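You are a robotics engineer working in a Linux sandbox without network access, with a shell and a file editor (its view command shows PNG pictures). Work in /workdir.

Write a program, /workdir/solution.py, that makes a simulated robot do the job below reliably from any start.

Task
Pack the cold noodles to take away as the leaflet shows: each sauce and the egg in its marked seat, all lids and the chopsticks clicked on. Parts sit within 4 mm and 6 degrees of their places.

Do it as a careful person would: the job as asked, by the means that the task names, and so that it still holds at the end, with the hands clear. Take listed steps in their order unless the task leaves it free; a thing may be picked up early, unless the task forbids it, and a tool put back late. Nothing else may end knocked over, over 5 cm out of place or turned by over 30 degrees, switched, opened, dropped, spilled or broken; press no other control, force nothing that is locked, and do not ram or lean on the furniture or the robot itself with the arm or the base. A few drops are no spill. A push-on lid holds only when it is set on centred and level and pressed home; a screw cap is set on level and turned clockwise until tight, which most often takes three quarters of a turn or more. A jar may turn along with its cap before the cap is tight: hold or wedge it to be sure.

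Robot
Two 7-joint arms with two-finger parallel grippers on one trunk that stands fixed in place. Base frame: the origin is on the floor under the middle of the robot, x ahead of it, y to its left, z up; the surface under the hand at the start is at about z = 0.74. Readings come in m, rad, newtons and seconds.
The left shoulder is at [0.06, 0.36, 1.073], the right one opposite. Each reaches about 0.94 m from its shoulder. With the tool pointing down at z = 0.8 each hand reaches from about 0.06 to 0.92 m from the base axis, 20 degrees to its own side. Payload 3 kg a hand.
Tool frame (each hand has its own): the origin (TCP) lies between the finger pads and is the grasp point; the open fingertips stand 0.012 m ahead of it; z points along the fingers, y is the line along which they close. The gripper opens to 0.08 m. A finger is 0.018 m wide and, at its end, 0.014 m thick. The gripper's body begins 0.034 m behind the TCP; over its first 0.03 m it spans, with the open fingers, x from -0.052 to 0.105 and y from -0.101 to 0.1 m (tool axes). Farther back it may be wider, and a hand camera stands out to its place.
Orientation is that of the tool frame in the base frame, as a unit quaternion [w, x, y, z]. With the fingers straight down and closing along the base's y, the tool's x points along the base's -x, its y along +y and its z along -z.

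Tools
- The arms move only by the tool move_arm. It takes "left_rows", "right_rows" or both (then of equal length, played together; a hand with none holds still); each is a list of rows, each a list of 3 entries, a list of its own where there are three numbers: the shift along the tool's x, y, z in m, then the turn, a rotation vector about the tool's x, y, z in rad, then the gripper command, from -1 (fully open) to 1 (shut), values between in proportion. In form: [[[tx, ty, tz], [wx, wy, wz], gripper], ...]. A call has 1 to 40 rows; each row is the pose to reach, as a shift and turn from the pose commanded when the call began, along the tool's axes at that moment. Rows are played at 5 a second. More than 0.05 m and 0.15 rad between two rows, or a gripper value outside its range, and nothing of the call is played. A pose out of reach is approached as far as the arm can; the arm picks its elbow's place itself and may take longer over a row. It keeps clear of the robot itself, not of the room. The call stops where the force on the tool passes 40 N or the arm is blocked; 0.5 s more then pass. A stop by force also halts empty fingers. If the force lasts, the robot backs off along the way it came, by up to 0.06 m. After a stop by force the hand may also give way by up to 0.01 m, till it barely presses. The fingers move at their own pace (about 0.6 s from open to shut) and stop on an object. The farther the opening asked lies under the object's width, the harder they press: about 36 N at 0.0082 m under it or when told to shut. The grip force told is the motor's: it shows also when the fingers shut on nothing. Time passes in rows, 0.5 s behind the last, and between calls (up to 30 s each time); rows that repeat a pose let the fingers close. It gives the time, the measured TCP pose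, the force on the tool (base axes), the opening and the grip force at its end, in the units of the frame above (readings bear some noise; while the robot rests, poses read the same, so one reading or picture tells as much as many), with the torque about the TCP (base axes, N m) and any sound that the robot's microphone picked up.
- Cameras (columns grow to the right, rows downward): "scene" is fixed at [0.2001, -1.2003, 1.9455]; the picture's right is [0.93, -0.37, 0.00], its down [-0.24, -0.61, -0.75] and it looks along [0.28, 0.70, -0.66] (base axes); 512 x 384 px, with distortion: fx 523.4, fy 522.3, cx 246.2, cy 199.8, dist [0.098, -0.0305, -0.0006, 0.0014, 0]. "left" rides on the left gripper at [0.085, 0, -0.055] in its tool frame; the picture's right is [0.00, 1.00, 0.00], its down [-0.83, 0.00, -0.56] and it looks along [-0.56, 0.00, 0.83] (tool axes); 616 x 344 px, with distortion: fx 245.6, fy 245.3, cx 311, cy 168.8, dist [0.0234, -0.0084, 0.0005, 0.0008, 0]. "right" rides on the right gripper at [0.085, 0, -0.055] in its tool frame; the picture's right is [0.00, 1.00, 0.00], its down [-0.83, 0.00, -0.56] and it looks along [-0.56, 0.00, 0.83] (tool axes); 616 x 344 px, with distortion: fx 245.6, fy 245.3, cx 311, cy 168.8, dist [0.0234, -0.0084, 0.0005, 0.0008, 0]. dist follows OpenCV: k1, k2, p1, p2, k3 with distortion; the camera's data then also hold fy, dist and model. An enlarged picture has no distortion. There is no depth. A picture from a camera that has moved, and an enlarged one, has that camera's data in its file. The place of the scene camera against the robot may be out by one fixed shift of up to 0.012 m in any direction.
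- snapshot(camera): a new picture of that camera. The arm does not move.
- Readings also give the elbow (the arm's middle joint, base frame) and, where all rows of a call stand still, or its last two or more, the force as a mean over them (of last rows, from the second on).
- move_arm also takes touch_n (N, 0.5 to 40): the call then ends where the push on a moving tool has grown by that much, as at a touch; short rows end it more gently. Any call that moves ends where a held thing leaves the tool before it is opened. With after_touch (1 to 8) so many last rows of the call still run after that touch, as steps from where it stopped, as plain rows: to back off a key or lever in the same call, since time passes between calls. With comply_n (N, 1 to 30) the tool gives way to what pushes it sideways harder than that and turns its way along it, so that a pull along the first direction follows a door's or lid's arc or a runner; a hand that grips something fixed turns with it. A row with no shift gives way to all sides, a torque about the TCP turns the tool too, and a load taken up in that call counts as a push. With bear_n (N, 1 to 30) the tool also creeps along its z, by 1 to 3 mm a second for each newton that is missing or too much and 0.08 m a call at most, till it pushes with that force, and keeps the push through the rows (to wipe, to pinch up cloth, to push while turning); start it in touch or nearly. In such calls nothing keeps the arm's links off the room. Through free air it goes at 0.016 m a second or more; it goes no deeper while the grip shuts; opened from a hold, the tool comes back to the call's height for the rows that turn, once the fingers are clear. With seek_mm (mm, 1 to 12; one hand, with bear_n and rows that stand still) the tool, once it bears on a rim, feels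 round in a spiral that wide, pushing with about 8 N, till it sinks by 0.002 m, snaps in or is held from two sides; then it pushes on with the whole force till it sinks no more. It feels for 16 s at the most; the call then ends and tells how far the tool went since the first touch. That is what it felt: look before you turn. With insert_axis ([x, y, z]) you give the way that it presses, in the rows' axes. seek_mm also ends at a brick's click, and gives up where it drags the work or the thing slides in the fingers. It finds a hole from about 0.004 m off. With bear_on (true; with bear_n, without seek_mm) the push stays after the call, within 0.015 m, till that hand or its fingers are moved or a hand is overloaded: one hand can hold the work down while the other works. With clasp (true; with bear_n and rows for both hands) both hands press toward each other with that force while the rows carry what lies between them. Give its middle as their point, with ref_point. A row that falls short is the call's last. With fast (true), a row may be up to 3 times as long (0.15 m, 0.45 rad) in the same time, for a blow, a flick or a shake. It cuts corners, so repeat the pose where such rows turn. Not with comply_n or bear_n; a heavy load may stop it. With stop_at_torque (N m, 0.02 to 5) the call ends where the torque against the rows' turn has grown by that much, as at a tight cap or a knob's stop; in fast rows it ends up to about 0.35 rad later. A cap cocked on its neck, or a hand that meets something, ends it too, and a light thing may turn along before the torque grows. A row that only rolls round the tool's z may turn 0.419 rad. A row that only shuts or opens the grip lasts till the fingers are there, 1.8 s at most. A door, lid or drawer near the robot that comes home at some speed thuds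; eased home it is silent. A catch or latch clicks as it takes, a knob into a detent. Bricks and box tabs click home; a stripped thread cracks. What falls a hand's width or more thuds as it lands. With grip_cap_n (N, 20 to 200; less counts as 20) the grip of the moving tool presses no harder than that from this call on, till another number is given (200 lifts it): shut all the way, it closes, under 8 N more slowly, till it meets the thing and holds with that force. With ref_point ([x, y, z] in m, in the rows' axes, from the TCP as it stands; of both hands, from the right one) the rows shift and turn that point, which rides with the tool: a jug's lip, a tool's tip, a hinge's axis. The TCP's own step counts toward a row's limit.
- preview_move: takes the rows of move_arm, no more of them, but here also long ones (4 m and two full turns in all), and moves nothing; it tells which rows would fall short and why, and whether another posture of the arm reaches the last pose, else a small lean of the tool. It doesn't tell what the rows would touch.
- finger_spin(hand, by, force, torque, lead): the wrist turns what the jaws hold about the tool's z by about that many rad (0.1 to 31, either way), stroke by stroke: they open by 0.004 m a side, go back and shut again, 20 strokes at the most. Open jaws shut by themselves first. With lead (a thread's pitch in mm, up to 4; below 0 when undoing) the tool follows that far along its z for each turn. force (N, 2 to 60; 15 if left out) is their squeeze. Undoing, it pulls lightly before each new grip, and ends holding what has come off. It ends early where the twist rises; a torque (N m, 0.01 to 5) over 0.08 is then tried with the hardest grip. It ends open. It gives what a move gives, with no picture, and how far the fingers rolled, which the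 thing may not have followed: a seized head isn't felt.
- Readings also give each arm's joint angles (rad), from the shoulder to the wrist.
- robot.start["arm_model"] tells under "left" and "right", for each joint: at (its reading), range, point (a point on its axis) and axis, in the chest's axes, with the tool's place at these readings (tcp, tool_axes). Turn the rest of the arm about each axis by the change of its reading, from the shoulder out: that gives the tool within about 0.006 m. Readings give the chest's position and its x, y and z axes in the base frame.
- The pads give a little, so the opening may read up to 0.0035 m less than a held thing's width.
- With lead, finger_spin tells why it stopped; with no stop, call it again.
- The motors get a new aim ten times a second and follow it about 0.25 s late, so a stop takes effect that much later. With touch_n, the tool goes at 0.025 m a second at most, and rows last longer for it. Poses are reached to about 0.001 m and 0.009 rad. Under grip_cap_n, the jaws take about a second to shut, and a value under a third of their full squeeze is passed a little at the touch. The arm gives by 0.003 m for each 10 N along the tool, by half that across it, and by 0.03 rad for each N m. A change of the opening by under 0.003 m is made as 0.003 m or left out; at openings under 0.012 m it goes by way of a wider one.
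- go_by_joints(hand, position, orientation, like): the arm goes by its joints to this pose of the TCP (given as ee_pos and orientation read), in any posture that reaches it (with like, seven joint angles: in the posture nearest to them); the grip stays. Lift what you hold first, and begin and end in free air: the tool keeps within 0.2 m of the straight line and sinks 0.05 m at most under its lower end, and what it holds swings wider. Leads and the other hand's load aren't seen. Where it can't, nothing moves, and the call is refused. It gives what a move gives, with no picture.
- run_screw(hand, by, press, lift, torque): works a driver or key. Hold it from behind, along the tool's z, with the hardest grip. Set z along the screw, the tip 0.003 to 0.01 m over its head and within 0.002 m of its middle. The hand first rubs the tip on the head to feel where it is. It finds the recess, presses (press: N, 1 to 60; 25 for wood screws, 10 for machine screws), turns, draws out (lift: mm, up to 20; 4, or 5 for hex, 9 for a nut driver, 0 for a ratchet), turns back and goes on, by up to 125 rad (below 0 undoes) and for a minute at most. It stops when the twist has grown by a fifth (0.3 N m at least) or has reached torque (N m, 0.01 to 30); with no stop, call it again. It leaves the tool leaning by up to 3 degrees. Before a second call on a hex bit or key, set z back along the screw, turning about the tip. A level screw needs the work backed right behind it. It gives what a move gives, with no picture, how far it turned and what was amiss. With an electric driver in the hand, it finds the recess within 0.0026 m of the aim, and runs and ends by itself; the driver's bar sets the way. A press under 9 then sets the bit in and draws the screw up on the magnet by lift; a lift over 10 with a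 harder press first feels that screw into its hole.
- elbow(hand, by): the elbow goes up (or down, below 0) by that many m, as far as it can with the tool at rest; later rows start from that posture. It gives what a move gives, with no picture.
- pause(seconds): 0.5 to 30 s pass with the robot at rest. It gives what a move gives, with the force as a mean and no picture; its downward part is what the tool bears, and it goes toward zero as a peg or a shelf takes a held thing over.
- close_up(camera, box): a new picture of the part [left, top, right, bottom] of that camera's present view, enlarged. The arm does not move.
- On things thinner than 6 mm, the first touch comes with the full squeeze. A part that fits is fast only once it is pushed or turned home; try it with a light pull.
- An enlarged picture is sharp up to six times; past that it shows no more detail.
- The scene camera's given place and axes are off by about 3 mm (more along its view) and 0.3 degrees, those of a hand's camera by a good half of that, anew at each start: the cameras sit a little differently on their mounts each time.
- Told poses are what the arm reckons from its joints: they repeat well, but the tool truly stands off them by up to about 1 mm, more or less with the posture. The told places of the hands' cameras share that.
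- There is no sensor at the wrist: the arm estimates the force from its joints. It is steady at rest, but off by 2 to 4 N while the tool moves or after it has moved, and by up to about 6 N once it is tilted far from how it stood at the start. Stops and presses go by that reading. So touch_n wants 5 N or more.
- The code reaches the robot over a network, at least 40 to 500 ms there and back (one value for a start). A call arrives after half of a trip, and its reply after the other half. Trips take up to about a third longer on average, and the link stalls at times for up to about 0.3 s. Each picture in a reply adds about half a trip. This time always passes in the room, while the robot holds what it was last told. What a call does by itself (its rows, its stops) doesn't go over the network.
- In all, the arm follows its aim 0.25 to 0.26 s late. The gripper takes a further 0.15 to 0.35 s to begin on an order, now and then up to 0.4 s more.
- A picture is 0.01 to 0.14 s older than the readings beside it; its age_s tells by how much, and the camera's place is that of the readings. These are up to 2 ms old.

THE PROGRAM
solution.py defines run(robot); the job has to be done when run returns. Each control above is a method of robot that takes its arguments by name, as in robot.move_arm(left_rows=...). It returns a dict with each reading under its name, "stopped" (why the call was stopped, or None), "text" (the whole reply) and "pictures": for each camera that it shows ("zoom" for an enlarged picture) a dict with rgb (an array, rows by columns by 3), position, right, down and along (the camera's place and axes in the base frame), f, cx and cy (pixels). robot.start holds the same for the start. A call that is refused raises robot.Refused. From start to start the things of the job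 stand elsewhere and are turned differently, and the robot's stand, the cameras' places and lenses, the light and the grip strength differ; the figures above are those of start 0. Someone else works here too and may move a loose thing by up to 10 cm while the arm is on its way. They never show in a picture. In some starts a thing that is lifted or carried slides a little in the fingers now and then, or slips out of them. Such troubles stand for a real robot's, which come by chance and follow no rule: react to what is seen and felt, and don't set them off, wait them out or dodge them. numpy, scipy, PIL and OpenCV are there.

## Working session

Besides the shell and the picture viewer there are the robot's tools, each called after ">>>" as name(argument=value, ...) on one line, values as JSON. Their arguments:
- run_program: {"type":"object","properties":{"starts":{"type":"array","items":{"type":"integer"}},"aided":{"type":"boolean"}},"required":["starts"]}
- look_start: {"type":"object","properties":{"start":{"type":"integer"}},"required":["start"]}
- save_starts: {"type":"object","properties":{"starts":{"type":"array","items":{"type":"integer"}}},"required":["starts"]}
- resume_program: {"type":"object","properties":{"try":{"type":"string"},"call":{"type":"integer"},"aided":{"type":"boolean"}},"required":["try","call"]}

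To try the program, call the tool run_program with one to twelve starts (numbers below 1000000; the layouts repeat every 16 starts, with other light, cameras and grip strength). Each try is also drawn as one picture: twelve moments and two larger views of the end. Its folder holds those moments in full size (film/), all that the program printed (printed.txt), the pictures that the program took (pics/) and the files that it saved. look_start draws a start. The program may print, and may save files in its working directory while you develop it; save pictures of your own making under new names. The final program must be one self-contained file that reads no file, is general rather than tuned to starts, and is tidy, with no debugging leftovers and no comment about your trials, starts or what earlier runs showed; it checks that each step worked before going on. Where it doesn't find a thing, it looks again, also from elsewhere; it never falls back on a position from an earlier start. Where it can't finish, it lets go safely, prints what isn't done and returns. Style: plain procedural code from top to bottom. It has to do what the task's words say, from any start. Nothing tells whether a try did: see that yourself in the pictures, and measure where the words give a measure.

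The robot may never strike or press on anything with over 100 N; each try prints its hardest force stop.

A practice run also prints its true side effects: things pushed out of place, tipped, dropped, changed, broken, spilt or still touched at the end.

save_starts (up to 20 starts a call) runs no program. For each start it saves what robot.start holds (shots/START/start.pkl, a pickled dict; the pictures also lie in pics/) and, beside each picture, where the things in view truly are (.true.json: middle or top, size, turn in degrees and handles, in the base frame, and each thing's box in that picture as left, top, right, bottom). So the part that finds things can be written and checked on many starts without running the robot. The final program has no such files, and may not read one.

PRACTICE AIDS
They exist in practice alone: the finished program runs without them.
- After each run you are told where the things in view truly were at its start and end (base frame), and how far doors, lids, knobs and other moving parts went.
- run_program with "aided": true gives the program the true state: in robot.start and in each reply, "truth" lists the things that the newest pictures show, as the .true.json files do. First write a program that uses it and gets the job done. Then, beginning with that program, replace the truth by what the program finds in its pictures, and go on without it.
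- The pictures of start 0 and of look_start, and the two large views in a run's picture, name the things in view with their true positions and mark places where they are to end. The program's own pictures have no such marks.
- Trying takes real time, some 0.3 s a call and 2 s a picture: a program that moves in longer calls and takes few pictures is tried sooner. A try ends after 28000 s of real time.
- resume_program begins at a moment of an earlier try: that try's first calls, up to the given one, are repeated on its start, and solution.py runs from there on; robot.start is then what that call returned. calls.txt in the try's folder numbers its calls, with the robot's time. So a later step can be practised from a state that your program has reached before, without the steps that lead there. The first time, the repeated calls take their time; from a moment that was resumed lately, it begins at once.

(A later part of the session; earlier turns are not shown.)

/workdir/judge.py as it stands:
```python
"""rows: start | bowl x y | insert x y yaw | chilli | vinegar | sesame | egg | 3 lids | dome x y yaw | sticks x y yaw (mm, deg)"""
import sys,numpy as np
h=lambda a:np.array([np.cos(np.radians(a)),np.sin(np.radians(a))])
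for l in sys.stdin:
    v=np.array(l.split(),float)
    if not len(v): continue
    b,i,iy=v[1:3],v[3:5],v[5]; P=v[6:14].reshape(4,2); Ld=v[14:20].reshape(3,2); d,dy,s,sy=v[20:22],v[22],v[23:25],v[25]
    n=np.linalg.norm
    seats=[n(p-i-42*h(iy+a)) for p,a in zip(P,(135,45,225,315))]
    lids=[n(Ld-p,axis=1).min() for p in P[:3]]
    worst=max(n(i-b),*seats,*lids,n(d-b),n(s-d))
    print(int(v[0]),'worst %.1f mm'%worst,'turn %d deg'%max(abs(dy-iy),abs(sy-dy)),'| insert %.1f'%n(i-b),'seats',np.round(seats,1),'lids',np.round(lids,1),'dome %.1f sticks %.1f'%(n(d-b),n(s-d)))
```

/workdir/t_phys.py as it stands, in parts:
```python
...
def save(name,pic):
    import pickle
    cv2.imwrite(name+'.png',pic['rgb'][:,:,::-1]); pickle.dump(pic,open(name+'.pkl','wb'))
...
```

>>> run_program(starts=[5024,5025,5026,5027,5028,5029,5030,5031,5032,5033,5034,5035])

```text
start 5024: the program ran to its end; ended at 449 s after 230 calls; force stops 0; side effects: none; picture: runs/065_start5024/film.png
truly, at the start (base frame, m): takeaway bowl middle [0.752, 0.051, 0.771], turned -103.0 degrees; sauce insert middle [0.695, 0.259, 0.748], turned -88.0 degrees; chilli oil cup middle [0.787, -0.208, 0.755], turned -102.0 degrees; vinegar cup middle [0.694, -0.293, 0.755], turned -62.0 degrees; sesame paste cup middle [0.729, -0.102, 0.755], turned -100.0 degrees; tea egg middle [0.804, -0.086, 0.771], turned -90.0 degrees; cup lid middle [0.595, -0.081, 0.744], turned -89.0 degrees; cup lid middle [0.59, -0.163, 0.744], turned -81.0 degrees; cup lid middle [0.611, -0.277, 0.744], turned -118.0 degrees; dome lid middle [0.872, 0.302, 0.775], turned -85.0 degrees; chopstick pack middle [0.593, 0.057, 0.757], turned -105.0 degrees; chopstick rest middle [0.592, 0.052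, 0.746], turned -105.0 degrees; egg stand middle [0.804, -0.086, 0.747], turned -90.0 degrees
truly, at the end (base frame, m): takeaway bowl middle [0.752, 0.051, 0.771], turned -103.0 degrees; sauce insert middle [0.753, 0.051, 0.8], turned -90.0 degrees; chilli oil cup middle [0.782, 0.08, 0.811], turned -15.0 degrees; vinegar cup middle [0.782, 0.021, 0.811], turned 78.0 degrees; sesame paste cup middle [0.723, 0.079, 0.811], turned -108.0 degrees; tea egg middle [0.723, 0.022, 0.823], turned -99.0 degrees; cup lid middle [0.782, 0.021, 0.824], turned 91.0 degrees; cup lid middle [0.782, 0.08, 0.824], turned -89.0 degrees; cup lid middle [0.723, 0.079, 0.824], turned -61.0 degrees; dome lid middle [0.752, 0.051, 0.832], turned -90.0 degrees; chopstick pack middle [0.752, 0.051, 0.86], turned -90.0 degrees
The noodles are packed.

start 5025: the program ran to its end; ended at 455 s after 225 calls; force stops 0; side effects: none; picture: runs/065_start5025/film.png
truly, at the start (base frame, m): takeaway bowl middle [0.76, 0.061, 0.771], turned -107.0 degrees; sauce insert middle [0.643, 0.253, 0.748], turned -93.0 degrees; chilli oil cup middle [0.774, -0.184, 0.755], turned -73.0 degrees; vinegar cup middle [0.769, -0.27, 0.755], turned -105.0 degrees; sesame paste cup middle [0.727, -0.083, 0.755], turned -84.0 degrees; tea egg middle [0.813, -0.099, 0.771], turned -75.0 degrees; cup lid middle [0.58, -0.092, 0.744], turned -100.0 degrees; cup lid middle [0.604, -0.172, 0.744], turned -88.0 degrees; cup lid middle [0.688, -0.263, 0.744], turned -66.0 degrees; dome lid middle [0.835, 0.276, 0.775], turned -79.0 degrees; chopstick pack middle [0.585, 0.065, 0.757], turned -81.0 degrees; chopstick rest middle [0.585, 0.06, 0.746], turned -81.0 degrees;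 egg stand middle [0.813, -0.099, 0.747], turned -75.0 degrees
truly, at the end (base frame, m): takeaway bowl middle [0.761, 0.061, 0.771], turned -107.0 degrees; sauce insert middle [0.763, 0.06, 0.8], turned -90.0 degrees; chilli oil cup middle [0.792, 0.09, 0.811], turned 38.0 degrees; vinegar cup middle [0.793, 0.03, 0.811], turned 14.0 degrees; sesame paste cup middle [0.734, 0.091, 0.811], turned -104.0 degrees; tea egg middle [0.733, 0.031, 0.823], turned 0.0 degrees; cup lid middle [0.792, 0.09, 0.826], turned -127.0 degrees; cup lid middle [0.793, 0.03, 0.826], turned 144.0 degrees; cup lid middle [0.734, 0.091, 0.826], turned -21.0 degrees; dome lid middle [0.761, 0.061, 0.831], turned -91.0 degrees; chopstick pack middle [0.761, 0.061, 0.859], turned -91.0 degrees
The noodles are packed.

start 5026: the program ran to its end; ended at 426 s after 238 calls; force stops 0; side effects: none; picture: runs/065_start5026/film.png
truly, at the start (base frame, m): takeaway bowl middle [0.789, 0.053, 0.771], turned -101.0 degrees; sauce insert middle [0.636, 0.282, 0.748], turned -100.0 degrees; chilli oil cup middle [0.691, -0.18, 0.755], turned -66.0 degrees; vinegar cup middle [0.714, -0.281, 0.755], turned -103.0 degrees; sesame paste cup middle [0.745, -0.089, 0.755], turned -82.0 degrees; tea egg middle [0.813, -0.168, 0.771], turned -75.0 degrees; cup lid middle [0.63, -0.098, 0.744], turned -83.0 degrees; cup lid middle [0.577, -0.174, 0.744], turned -80.0 degrees; cup lid middle [0.633, -0.307, 0.744], turned -129.0 degrees; dome lid middle [0.834, 0.289, 0.775], turned -97.0 degrees; chopstick pack middle [0.571, 0.063, 0.757], turned -92.0 degrees; chopstick rest middle [0.571, 0.058, 0.746], turned -92.0 degrees
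truly, at the end (base frame, m): takeaway bowl middle [0.791, 0.053, 0.771], turned -102.0 degrees; sauce insert middle [0.79, 0.053, 0.8], turned -90.0 degrees; chilli oil cup middle [0.82, 0.083, 0.811], turned -8.0 degrees; vinegar cup middle [0.82, 0.025, 0.811], turned 12.0 degrees; sesame paste cup middle [0.76, 0.083, 0.811], turned -10.0 degrees; tea egg middle [0.76, 0.023, 0.823], turned 3.0 degrees; cup lid middle [0.82, 0.083, 0.826], turned -85.0 degrees; cup lid middle [0.82, 0.025, 0.824], turned 163.0 degrees; cup lid middle [0.761, 0.083, 0.826], turned -73.0 degrees; dome lid middle [0.791, 0.053, 0.832], turned -89.0 degrees; chopstick pack middle [0.791, 0.052, 0.86], turned -90.0 degrees
The chilli lid slipped out; looking again.
The noodles are packed.

start 5027: the program ran to its end; ended at 485 s after 245 calls; force stops 0; side effects: none; picture: runs/065_start5027/film.png
truly, at the start (base frame, m): takeaway bowl middle [0.793, 0.04, 0.771], turned -92.0 degrees; sauce insert middle [0.64, 0.279, 0.748], turned -98.0 degrees; chilli oil cup middle [0.827, -0.165, 0.755], turned -112.0 degrees; vinegar cup middle [0.702, -0.254, 0.755], turned -129.0 degrees; sesame paste cup middle [0.753, -0.135, 0.755], turned -82.0 degrees; tea egg middle [0.909, -0.097, 0.771], turned -91.0 degrees; cup lid middle [0.606, -0.084, 0.744], turned -96.0 degrees; cup lid middle [0.635, -0.175, 0.744], turned -80.0 degrees; cup lid middle [0.591, -0.286, 0.744], turned -75.0 degrees; dome lid middle [0.868, 0.246, 0.775], turned -120.0 degrees; chopstick pack middle [0.624, 0.056, 0.757], turned -84.0 degrees; chopstick rest middle [0.625, 0.051, 0.746], turned -84.0 degrees
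truly, at the end (base frame, m): takeaway bowl middle [0.794, 0.04, 0.771], turned -92.0 degrees; sauce insert middle [0.794, 0.039, 0.8], turned -90.0 degrees; chilli oil cup middle [0.824, 0.07, 0.811], turned -173.0 degrees; vinegar cup middle [0.824, 0.01, 0.811], turned 35.0 degrees; sesame paste cup middle [0.766, 0.069, 0.811], turned -14.0 degrees; tea egg middle [0.766, 0.009, 0.823], turned -88.0 degrees; cup lid middle [0.824, 0.07, 0.824], turned -116.0 degrees; cup lid middle [0.824, 0.009, 0.826], turned -134.0 degrees; cup lid middle [0.765, 0.069, 0.826], turned -16.0 degrees; dome lid middle [0.794, 0.04, 0.832], turned -90.0 degrees; chopstick pack middle [0.794, 0.039, 0.86], turned -90.0 degrees
The vinegar lid slipped out; looking again.
The noodles are packed.

start 5028: the program ran to its end; ended at 416 s after 224 calls; force stops 0; side effects: none; picture: runs/065_start5028/film.png
truly, at the start (base frame, m): takeaway bowl middle [0.79, 0.034, 0.771], turned -87.0 degrees; sauce insert middle [0.64, 0.261, 0.748], turned -97.0 degrees; chilli oil cup middle [0.686, -0.165, 0.755], turned -103.0 degrees; vinegar cup middle [0.789, -0.262, 0.755], turned -68.0 degrees; sesame paste cup middle [0.731, -0.092, 0.755], turned -81.0 degrees; tea egg middle [0.806, -0.167, 0.771], turned -93.0 degrees; cup lid middle [0.597, -0.082, 0.744], turned -89.0 degrees; cup lid middle [0.606, -0.185, 0.744], turned -86.0 degrees; cup lid middle [0.689, -0.292, 0.744], turned -109.0 degrees; dome lid middle [0.831, 0.317, 0.775], turned -95.0 degrees; chopstick pack middle [0.607, 0.056, 0.757], turned -86.0 degrees; chopstick rest middle [0.608, 0.051, 0.746], turned -86.0 degrees; egg stand middle [0.806, -0.167, 0.747], turned -93.0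 degrees
truly, at the end (base frame, m): takeaway bowl middle [0.791, 0.033, 0.771], turned -87.0 degrees; sauce insert middle [0.792, 0.033, 0.8], turned -90.0 degrees; chilli oil cup middle [0.823, 0.063, 0.811], turned -71.0 degrees; vinegar cup middle [0.821, 0.003, 0.811], turned 76.0 degrees; sesame paste cup middle [0.763, 0.062, 0.811], turned -101.0 degrees; tea egg middle [0.762, 0.003, 0.823], turned -5.0 degrees; cup lid middle [0.823, 0.063, 0.824], turned -101.0 degrees; cup lid middle [0.821, 0.003, 0.824], turned 40.0 degrees; cup lid middle [0.763, 0.062, 0.824], turned -65.0 degrees; dome lid middle [0.791, 0.033, 0.831], turned -90.0 degrees; chopstick pack middle [0.791, 0.032, 0.86], turned -90.0 degrees
The noodles are packed.

start 5029: the program ran to its end; ended at 428 s after 229 calls; force stops 0; side effects: none; picture: runs/065_start5029/film.png
truly, at the start (base frame, m): takeaway bowl middle [0.742, 0.063, 0.771], turned -112.0 degrees; sauce insert middle [0.644, 0.274, 0.748], turned -93.0 degrees; chilli oil cup middle [0.69, -0.185, 0.755], turned -88.0 degrees; vinegar cup middle [0.738, -0.295, 0.755], turned -102.0 degrees; sesame paste cup middle [0.712, -0.099, 0.755], turned -94.0 degrees; tea egg middle [0.794, -0.091, 0.771], turned -74.0 degrees; cup lid middle [0.575, -0.09, 0.744], turned -94.0 degrees; cup lid middle [0.598, -0.183, 0.744], turned -97.0 degrees; cup lid middle [0.611, -0.272, 0.744], turned -58.0 degrees; dome lid middle [0.831, 0.269, 0.775], turned -91.0 degrees; chopstick pack middle [0.601, 0.055, 0.757], turned -90.0 degrees; chopstick rest middle [0.601, 0.05, 0.746], turned -90.0 degrees; egg stand middle [0.794, -0.091, 0.747], turned -74.0 degrees
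truly, at the end (base frame, m): takeaway bowl middle [0.743, 0.064, 0.771], turned -112.0 degrees; sauce insert middle [0.744, 0.063, 0.8], turned -89.0 degrees; chilli oil cup middle [0.772, 0.094, 0.811], turned -34.0 degrees; vinegar cup middle [0.773, 0.034, 0.811], turned 34.0 degrees; sesame paste cup middle [0.713, 0.093, 0.811], turned -114.0 degrees; tea egg middle [0.714, 0.033, 0.823], turned 2.0 degrees; cup lid middle [0.773, 0.094, 0.826], turned -102.0 degrees; cup lid middle [0.773, 0.034, 0.824], turned -89.0 degrees; cup lid middle [0.713, 0.093, 0.824], turned -2.0 degrees; dome lid middle [0.743, 0.064, 0.831], turned -88.0 degrees; chopstick pack middle [0.743, 0.064, 0.859], turned -88.0 degrees
The noodles are packed.

start 5030: the program ran to its end; ended at 379 s after 224 calls; force stops 0; side effects: none; picture: runs/065_start5030/film.png
truly, at the start (base frame, m): takeaway bowl middle [0.732, 0.04, 0.771], turned -91.0 degrees; sauce insert middle [0.644, 0.275, 0.748], turned -81.0 degrees; chilli oil cup middle [0.719, -0.167, 0.755], turned -114.0 degrees; vinegar cup middle [0.816, -0.282, 0.755], turned -80.0 degrees; sesame paste cup middle [0.73, -0.084, 0.755], turned -100.0 degrees; tea egg middle [0.863, -0.125, 0.771], turned -86.0 degrees; cup lid middle [0.578, -0.083, 0.744], turned -100.0 degrees; cup lid middle [0.587, -0.177, 0.744], turned -78.0 degrees; cup lid middle [0.647, -0.307, 0.744], turned -83.0 degrees; dome lid middle [0.829, 0.271, 0.775], turned -85.0 degrees; chopstick pack middle [0.603, 0.065, 0.757], turned -90.0 degrees; chopstick rest middle [0.603, 0.06, 0.746], turned -90.0 degrees
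truly, at the end (base frame, m): takeaway bowl middle [0.733, 0.04, 0.771], turned -91.0 degrees; sauce insert middle [0.734, 0.04, 0.8], turned -90.0 degrees; chilli oil cup middle [0.763, 0.069, 0.811], turned -76.0 degrees; vinegar cup middle [0.764, 0.011, 0.811], turned -89.0 degrees; sesame paste cup middle [0.705, 0.071, 0.811], turned 144.0 degrees; tea egg middle [0.706, 0.009, 0.823], turned -55.0 degrees; cup lid middle [0.763, 0.069, 0.824], turned -111.0 degrees; cup lid middle [0.764, 0.011, 0.824], turned -79.0 degrees; cup lid middle [0.705, 0.071, 0.824], turned -27.0 degrees; dome lid middle [0.733, 0.04, 0.832], turned -90.0 degrees; chopstick pack middle [0.733, 0.039, 0.86], turned -91.0 degrees
The noodles are packed.

start 5031: the program ran to its end; ended at 424 s after 228 calls; force stops 0; side effects: none; picture: runs/065_start5031/film.png
truly, at the start (base frame, m): takeaway bowl middle [0.786, 0.043, 0.771], turned -90.0 degrees; sauce insert middle [0.637, 0.284, 0.748], turned -93.0 degrees; chilli oil cup middle [0.774, -0.163, 0.755], turned -59.0 degrees; vinegar cup middle [0.819, -0.299, 0.755], turned -60.0 degrees; sesame paste cup middle [0.719, -0.086, 0.755], turned -95.0 degrees; tea egg middle [0.863, -0.132, 0.771], turned -70.0 degrees; cup lid middle [0.584, -0.088, 0.744], turned -86.0 degrees; cup lid middle [0.575, -0.17, 0.744], turned -93.0 degrees; cup lid middle [0.683, -0.251, 0.744], turned -76.0 degrees; dome lid middle [0.826, 0.248, 0.775], turned -93.0 degrees; chopstick pack middle [0.597, 0.056, 0.757], turned -81.0 degrees; chopstick rest middle [0.598, 0.051, 0.746], turned -81.0 degrees
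truly, at the end (base frame, m): takeaway bowl middle [0.788, 0.043, 0.771], turned -90.0 degrees; sauce insert middle [0.789, 0.042, 0.8], turned -91.0 degrees; chilli oil cup middle [0.819, 0.071, 0.811], turned -4.0 degrees; vinegar cup middle [0.82, 0.013, 0.811], turned 55.0 degrees; sesame paste cup middle [0.76, 0.074, 0.811], turned -128.0 degrees; tea egg middle [0.76, 0.012, 0.823], turned -42.0 degrees; cup lid middle [0.819, 0.071, 0.824], turned -98.0 degrees; cup lid middle [0.82, 0.013, 0.824], turned 151.0 degrees; cup lid middle [0.76, 0.074, 0.824], turned -32.0 degrees; dome lid middle [0.788, 0.044, 0.832], turned -90.0 degrees; chopstick pack middle [0.788, 0.043, 0.86], turned -91.0 degrees
The noodles are packed.

start 5032: the program ran to its end; ended at 461 s after 227 calls; force stops 0; side effects: none; picture: runs/065_start5032/film.png
truly, at the start (base frame, m): takeaway bowl middle [0.761, 0.045, 0.771], turned -101.0 degrees; sauce insert middle [0.659, 0.268, 0.748], turned -67.0 degrees; chilli oil cup middle [0.726, -0.16, 0.755], turned -98.0 degrees; vinegar cup middle [0.782, -0.236, 0.755], turned -61.0 degrees; sesame paste cup middle [0.739, -0.091, 0.755], turned -89.0 degrees; tea egg middle [0.815, -0.126, 0.771], turned -88.0 degrees; cup lid middle [0.588, -0.089, 0.744], turned -95.0 degrees; cup lid middle [0.642, -0.18, 0.744], turned -73.0 degrees; cup lid middle [0.633, -0.279, 0.744], turned -86.0 degrees; dome lid middle [0.864, 0.294, 0.775], turned -77.0 degrees; chopstick pack middle [0.594, 0.059, 0.757], turned -99.0 degrees; chopstick rest middle [0.593, 0.055, 0.746], turned -99.0 degrees; egg stand middle [0.815, -0.126, 0.747], turned -88.0 degrees
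truly, at the end (base frame, m): takeaway bowl middle [0.763, 0.045, 0.771], turned -101.0 degrees; sauce insert middle [0.763, 0.045, 0.8], turned -90.0 degrees; chilli oil cup middle [0.792, 0.074, 0.811], turned 38.0 degrees; vinegar cup middle [0.793, 0.015, 0.811], turned 99.0 degrees; sesame paste cup middle [0.734, 0.074, 0.811], turned 144.0 degrees; tea egg middle [0.733, 0.016, 0.823], turned -99.0 degrees; cup lid middle [0.792, 0.074, 0.826], turned -122.0 degrees; cup lid middle [0.793, 0.015, 0.824], turned 171.0 degrees; cup lid middle [0.734, 0.074, 0.824], turned -34.0 degrees; dome lid middle [0.763, 0.045, 0.831], turned -90.0 degrees; chopstick pack middle [0.763, 0.044, 0.859], turned -90.0 degrees
The noodles are packed.

start 5033: the program ran to its end; ended at 454 s after 228 calls; force stops 0; side effects: none; picture: runs/065_start5033/film.png
truly, at the start (base frame, m): takeaway bowl middle [0.775, 0.078, 0.771], turned -85.0 degrees; sauce insert middle [0.641, 0.285, 0.748], turned -77.0 degrees; chilli oil cup middle [0.775, -0.178, 0.755], turned -103.0 degrees; vinegar cup middle [0.76, -0.256, 0.755], turned -77.0 degrees; sesame paste cup middle [0.694, -0.076, 0.755], turned -102.0 degrees; tea egg middle [0.801, -0.087, 0.771], turned -104.0 degrees; cup lid middle [0.607, -0.088, 0.744], turned -70.0 degrees; cup lid middle [0.599, -0.165, 0.744], turned -84.0 degrees; cup lid middle [0.68, -0.321, 0.744], turned -77.0 degrees; dome lid middle [0.841, 0.3, 0.775], turned -87.0 degrees; chopstick pack middle [0.605, 0.066, 0.757], turned -99.0 degrees; chopstick rest middle [0.604, 0.061, 0.746], turned -99.0 degrees; egg stand middle [0.801, -0.087, 0.747], turned -104.0 degrees
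truly, at the end (base frame, m): takeaway bowl middle [0.776, 0.078, 0.771], turned -84.0 degrees; sauce insert middle [0.775, 0.077, 0.8], turned -90.0 degrees; chilli oil cup middle [0.805, 0.108, 0.811], turned -3.0 degrees; vinegar cup middle [0.805, 0.048, 0.811], turned 37.0 degrees; sesame paste cup middle [0.746, 0.107, 0.811], turned -141.0 degrees; tea egg middle [0.745, 0.048, 0.823], turned -20.0 degrees; cup lid middle [0.806, 0.108, 0.826], turned -86.0 degrees; cup lid middle [0.805, 0.049, 0.826], turned 147.0 degrees; cup lid middle [0.746, 0.107, 0.824], turned -25.0 degrees; dome lid middle [0.776, 0.079, 0.832], turned -90.0 degrees; chopstick pack middle [0.776, 0.078, 0.86], turned -90.0 degrees
The noodles are packed.

start 5034: the program ran to its end; ended at 463 s after 230 calls; force stops 0; side effects: none; picture: runs/065_start5034/film.png
truly, at the start (base frame, m): takeaway bowl middle [0.778, 0.06, 0.771], turned -89.0 degrees; sauce insert middle [0.666, 0.293, 0.748], turned -105.0 degrees; chilli oil cup middle [0.701, -0.154, 0.755], turned -93.0 degrees; vinegar cup middle [0.722, -0.237, 0.755], turned -103.0 degrees; sesame paste cup middle [0.756, -0.059, 0.755], turned -90.0 degrees; tea egg middle [0.8, -0.143, 0.771], turned -63.0 degrees; cup lid middle [0.628, -0.097, 0.744], turned -86.0 degrees; cup lid middle [0.597, -0.184, 0.744], turned -95.0 degrees; cup lid middle [0.595, -0.291, 0.744], turned -115.0 degrees; dome lid middle [0.871, 0.297, 0.775], turned -75.0 degrees; chopstick pack middle [0.63, 0.06, 0.757], turned -102.0 degrees; chopstick rest middle [0.629, 0.055, 0.746], turned -102.0 degrees; egg stand middle [0.8, -0.143, 0.747], turned -63.0 degrees
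truly, at the end (base frame, m): takeaway bowl middle [0.778, 0.06, 0.771], turned -89.0 degrees; sauce insert middle [0.78, 0.06, 0.8], turned -90.0 degrees; chilli oil cup middle [0.81, 0.089, 0.811], turned -53.0 degrees; vinegar cup middle [0.81, 0.031, 0.811], turned 64.0 degrees; sesame paste cup middle [0.75, 0.091, 0.811], turned 179.0 degrees; tea egg middle [0.749, 0.03, 0.823], turned 21.0 degrees; cup lid middle [0.81, 0.031, 0.824], turned 128.0 degrees; cup lid middle [0.81, 0.089, 0.826], turned -87.0 degrees; cup lid middle [0.75, 0.091, 0.824], turned -55.0 degrees; dome lid middle [0.778, 0.06, 0.831], turned -91.0 degrees; chopstick pack middle [0.778, 0.06, 0.859], turned -90.0 degrees
The noodles are packed.

start 5035: the program ran to its end; ended at 462 s after 239 calls; force stops 0; side effects: none; picture: runs/065_start5035/film.png
truly, at the start (base frame, m): takeaway bowl middle [0.759, 0.061, 0.771], turned -79.0 degrees; sauce insert middle [0.629, 0.256, 0.748], turned -90.0 degrees; chilli oil cup middle [0.696, -0.168, 0.755], turned -72.0 degrees; vinegar cup middle [0.824, -0.274, 0.755], turned -53.0 degrees; sesame paste cup middle [0.698, -0.08, 0.755], turned -95.0 degrees; tea egg middle [0.798, -0.101, 0.771], turned -106.0 degrees; cup lid middle [0.59, -0.094, 0.744], turned -102.0 degrees; cup lid middle [0.578, -0.176, 0.744], turned -91.0 degrees; cup lid middle [0.609, -0.277, 0.744], turned -76.0 degrees; dome lid middle [0.83, 0.287, 0.775], turned -85.0 degrees; chopstick pack middle [0.597, 0.066, 0.757], turned -84.0 degrees; chopstick rest middle [0.597, 0.061, 0.746], turned -84.0 degrees; egg stand middle [0.798, -0.101, 0.747], turned -106.0 degrees
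truly, at the end (base frame, m): takeaway bowl middle [0.759, 0.061, 0.771], turned -79.0 degrees; sauce insert middle [0.76, 0.061, 0.8], turned -90.0 degrees; chilli oil cup middle [0.791, 0.09, 0.811], turned 10.0 degrees; vinegar cup middle [0.791, 0.031, 0.811], turned 70.0 degrees; sesame paste cup middle [0.731, 0.09, 0.811], turned -135.0 degrees; tea egg middle [0.73, 0.029, 0.823], turned -18.0 degrees; cup lid middle [0.791, 0.09, 0.826], turned -101.0 degrees; cup lid middle [0.791, 0.031, 0.824], turned 120.0 degrees; cup lid middle [0.731, 0.09, 0.826], turned -20.0 degrees; dome lid middle [0.759, 0.061, 0.831], turned -90.0 degrees; chopstick pack middle [0.759, 0.059, 0.859], turned -91.0 degrees
The chilli slipped out; looking again.
The noodles are packed.
```

```bash
cd /workdir; python judge.py <<'E'
5024 752 51 753 51 -90 782 80 782 21 723 79 723 22 782 21 782 80 723 79 752 51 -90 752 51 -90
5025 761 61 763 60 -90 792 90 793 30 734 91 733 31 792 90 793 30 734 91 761 61 -91 761 61 -91
5026 791 53 790 53 -90 820 83 820 25 760 83 760 23 820 83 820 25 761 83 791 53 -89 791 52 -90
5027 794 40 794 39 -90 824 70 824 10 766 69 766 9 824 70 824 9 765 69 794 40 -90 794 39 -90
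5028 791 33 792 33 -90 823 63 821 3 763 62 762 3 823 63 821 3 763 62 791 33 -90 791 32 -90
5029 743 64 744 63 -89 772 94 773 34 713 93 714 33 773 94 773 34 713 93 743 64 -88 743 64 -88
5030 733 40 734 40 -90 763 69 764 11 705 71 706 9 763 69 764 11 705 71 733 40 -90 733 39 -91
5031 788 43 789 42 -91 819 71 820 13 760 74 760 12 819 71 820 13 760 74 788 44 -90 788 43 -91
5032 763 45 763 45 -90 792 74 793 15 734 74 733 16 792 74 793 15 734 74 763 45 -90 763 44 -90
5033 776 78 775 77 -90 805 108 805 48 746 107 745 48 806 108 805 49 746 107 776 79 -90 776 78 -90
5034 778 60 780 60 -90 810 89 810 31 750 91 749 30 810 31 810 89 750 91 778 60 -91 778 60 -90
5035 759 61 760 61 -90 791 90 791 31 731 90 730 29 791 90 791 31 731 90 759 61 -90 759 59 -91
E
python - <<'E'
from PIL import Image
import glob
ds=sorted(glob.glob('/workdir/runs/059_*')+glob.glob('/workdir/runs/065_*'))
M=Image.new('RGB',(6*300,4*225))
for k,d in enumerate(ds):
    f=sorted(glob.glob(d+'/film/11_*'))[0]
    M.paste(Image.open(f).resize((300,225)),((k%6)*300,(k//6)*225))
M.save('/workdir/v/ends.png')
E
```

```text
5024 worst 1.7 mm turn 0 deg | insert 1.0 seats [1.  0.8 1.7 0.8] lids [0. 0. 0.] dome 0.0 sticks 0.0
5025 worst 2.2 mm turn 1 deg | insert 2.2 seats [0.8 0.4 1.5 0.8] lids [0. 0. 0.] dome 0.0 sticks 0.0
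5026 worst 1.7 mm turn 1 deg | insert 1.0 seats [0.4 1.7 0.4 0.4] lids [0. 0. 1.] dome 0.0 sticks 1.0
5027 worst 1.7 mm turn 0 deg | insert 1.0 seats [1.3 0.8 1.7 1.7] lids [0. 1. 1.] dome 0.0 sticks 1.0
5028 worst 1.3 mm turn 0 deg | insert 1.0 seats [1.3 0.8 1.  0.4] lids [0. 0. 0.] dome 0.0 sticks 1.0
5029 worst 1.4 mm turn 1 deg | insert 1.4 seats [1.4 1.2 1.1 0.9] lids [1. 0. 0.] dome 0.0 sticks 0.0
5030 worst 2.1 mm turn 1 deg | insert 1.0 seats [1.  0.8 1.5 2.1] lids [0. 0. 0.] dome 0.0 sticks 1.0
5031 worst 2.2 mm turn 1 deg | insert 1.4 seats [0.3 2.2 1.8 1.5] lids [0. 0. 0.] dome 1.0 sticks 1.0
5032 worst 1.0 mm turn 0 deg | insert 0.0 seats [1.  0.4 1.  0.8] lids [0. 0. 0.] dome 0.0 sticks 1.0
5033 worst 1.4 mm turn 0 deg | insert 1.4 seats [1.3 0.8 0.8 0.8] lids [1. 1. 0.] dome 1.0 sticks 1.0
5034 worst 2.0 mm turn 1 deg | insert 2.0 seats [0.8 0.8 1.3 1.3] lids [0. 0. 0.] dome 0.0 sticks 0.0
5035 worst 2.3 mm turn 1 deg | insert 1.0 seats [1.5 1.3 1.  2.3] lids [0. 0. 0.] dome 0.0 sticks 2.0
```

View /workdir/v/ends.png

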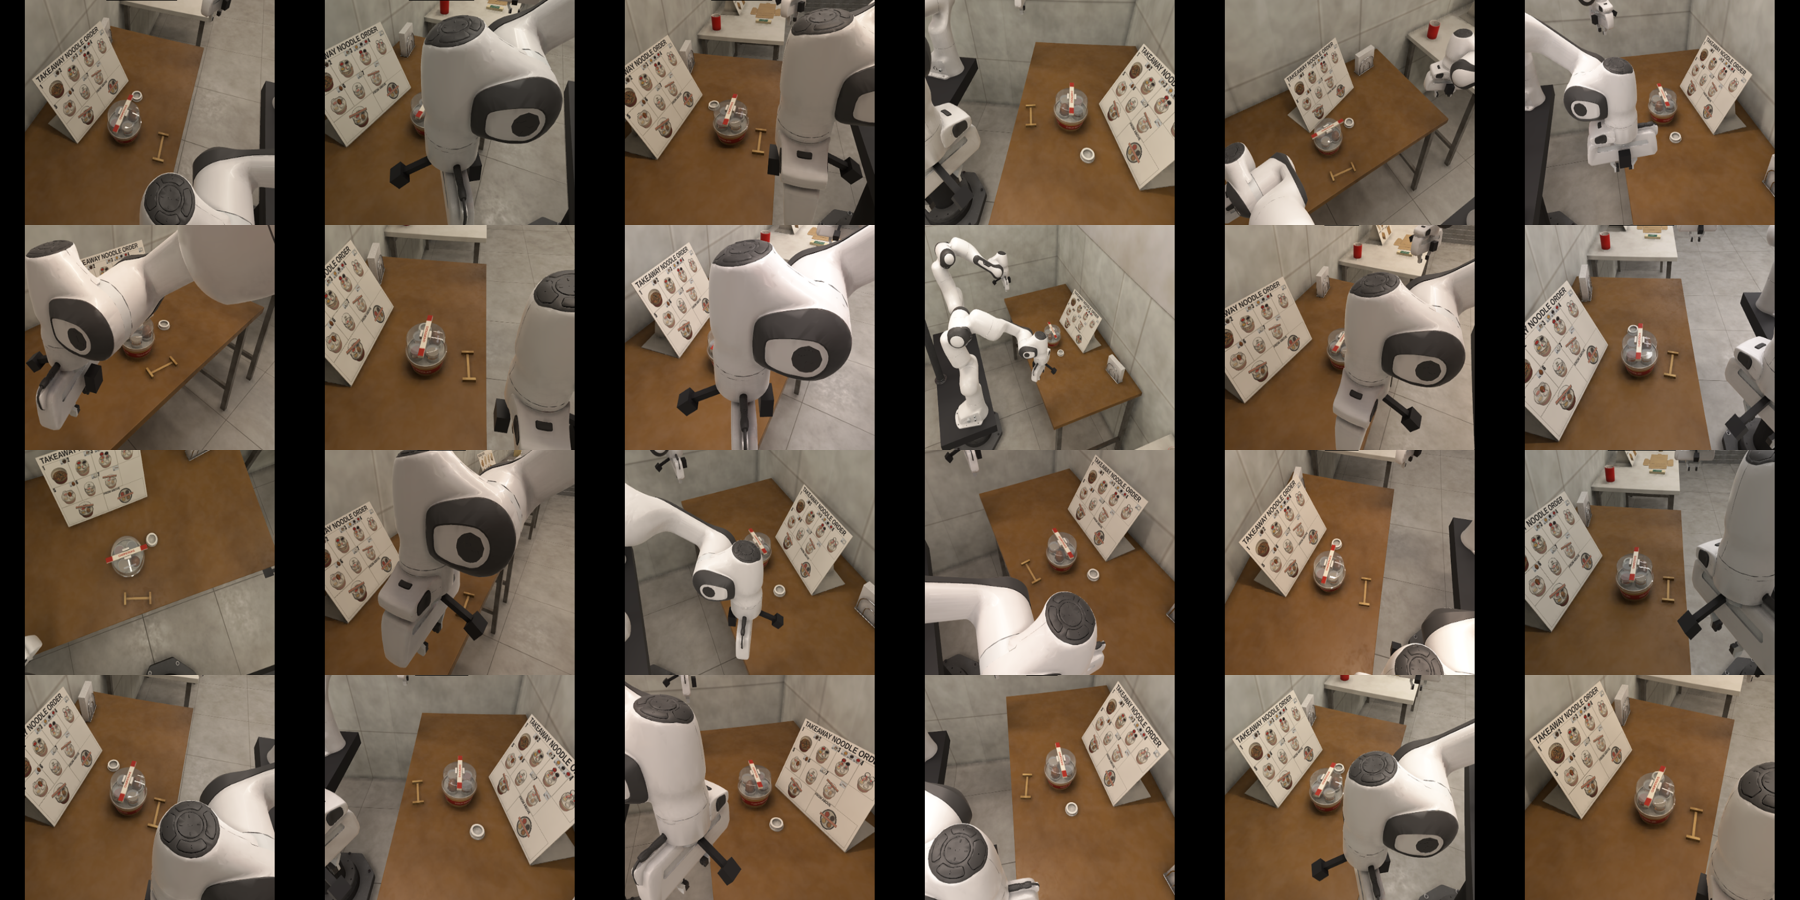

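```bash
cd /workdir; md5sum solution.py runs/059_start5012/solution.py runs/065_start5035/solution.py; grep -c -i "truth\|pickle\|open(" solution.py; cat runs/059_*/printed.txt runs/065_*/printed.txt | sort | uniq -c | sort -rn
```

```text
1ecee1992b3f1004f038631346c8f003  solution.py
1ecee1992b3f1004f038631346c8f003  runs/059_start5012/solution.py
1ecee1992b3f1004f038631346c8f003  runs/065_start5035/solution.py
0
     24 The noodles are packed.
      2 The vinegar lid slipped out; looking again.
      2 The insert could not be taken up; looking again.
      1 The vinegar slipped out; looking again.
      1 The egg slipped out; looking again.
      1 The egg did not go home; taking it up again.
      1 The egg could not be taken up; looking again.
      1 The chopsticks slipped out; looking again.
      1 The chopsticks did not go home; taking it up again.
      1 The chilli slipped out; looking again.
      1 The chilli lid slipped out; looking again.
```

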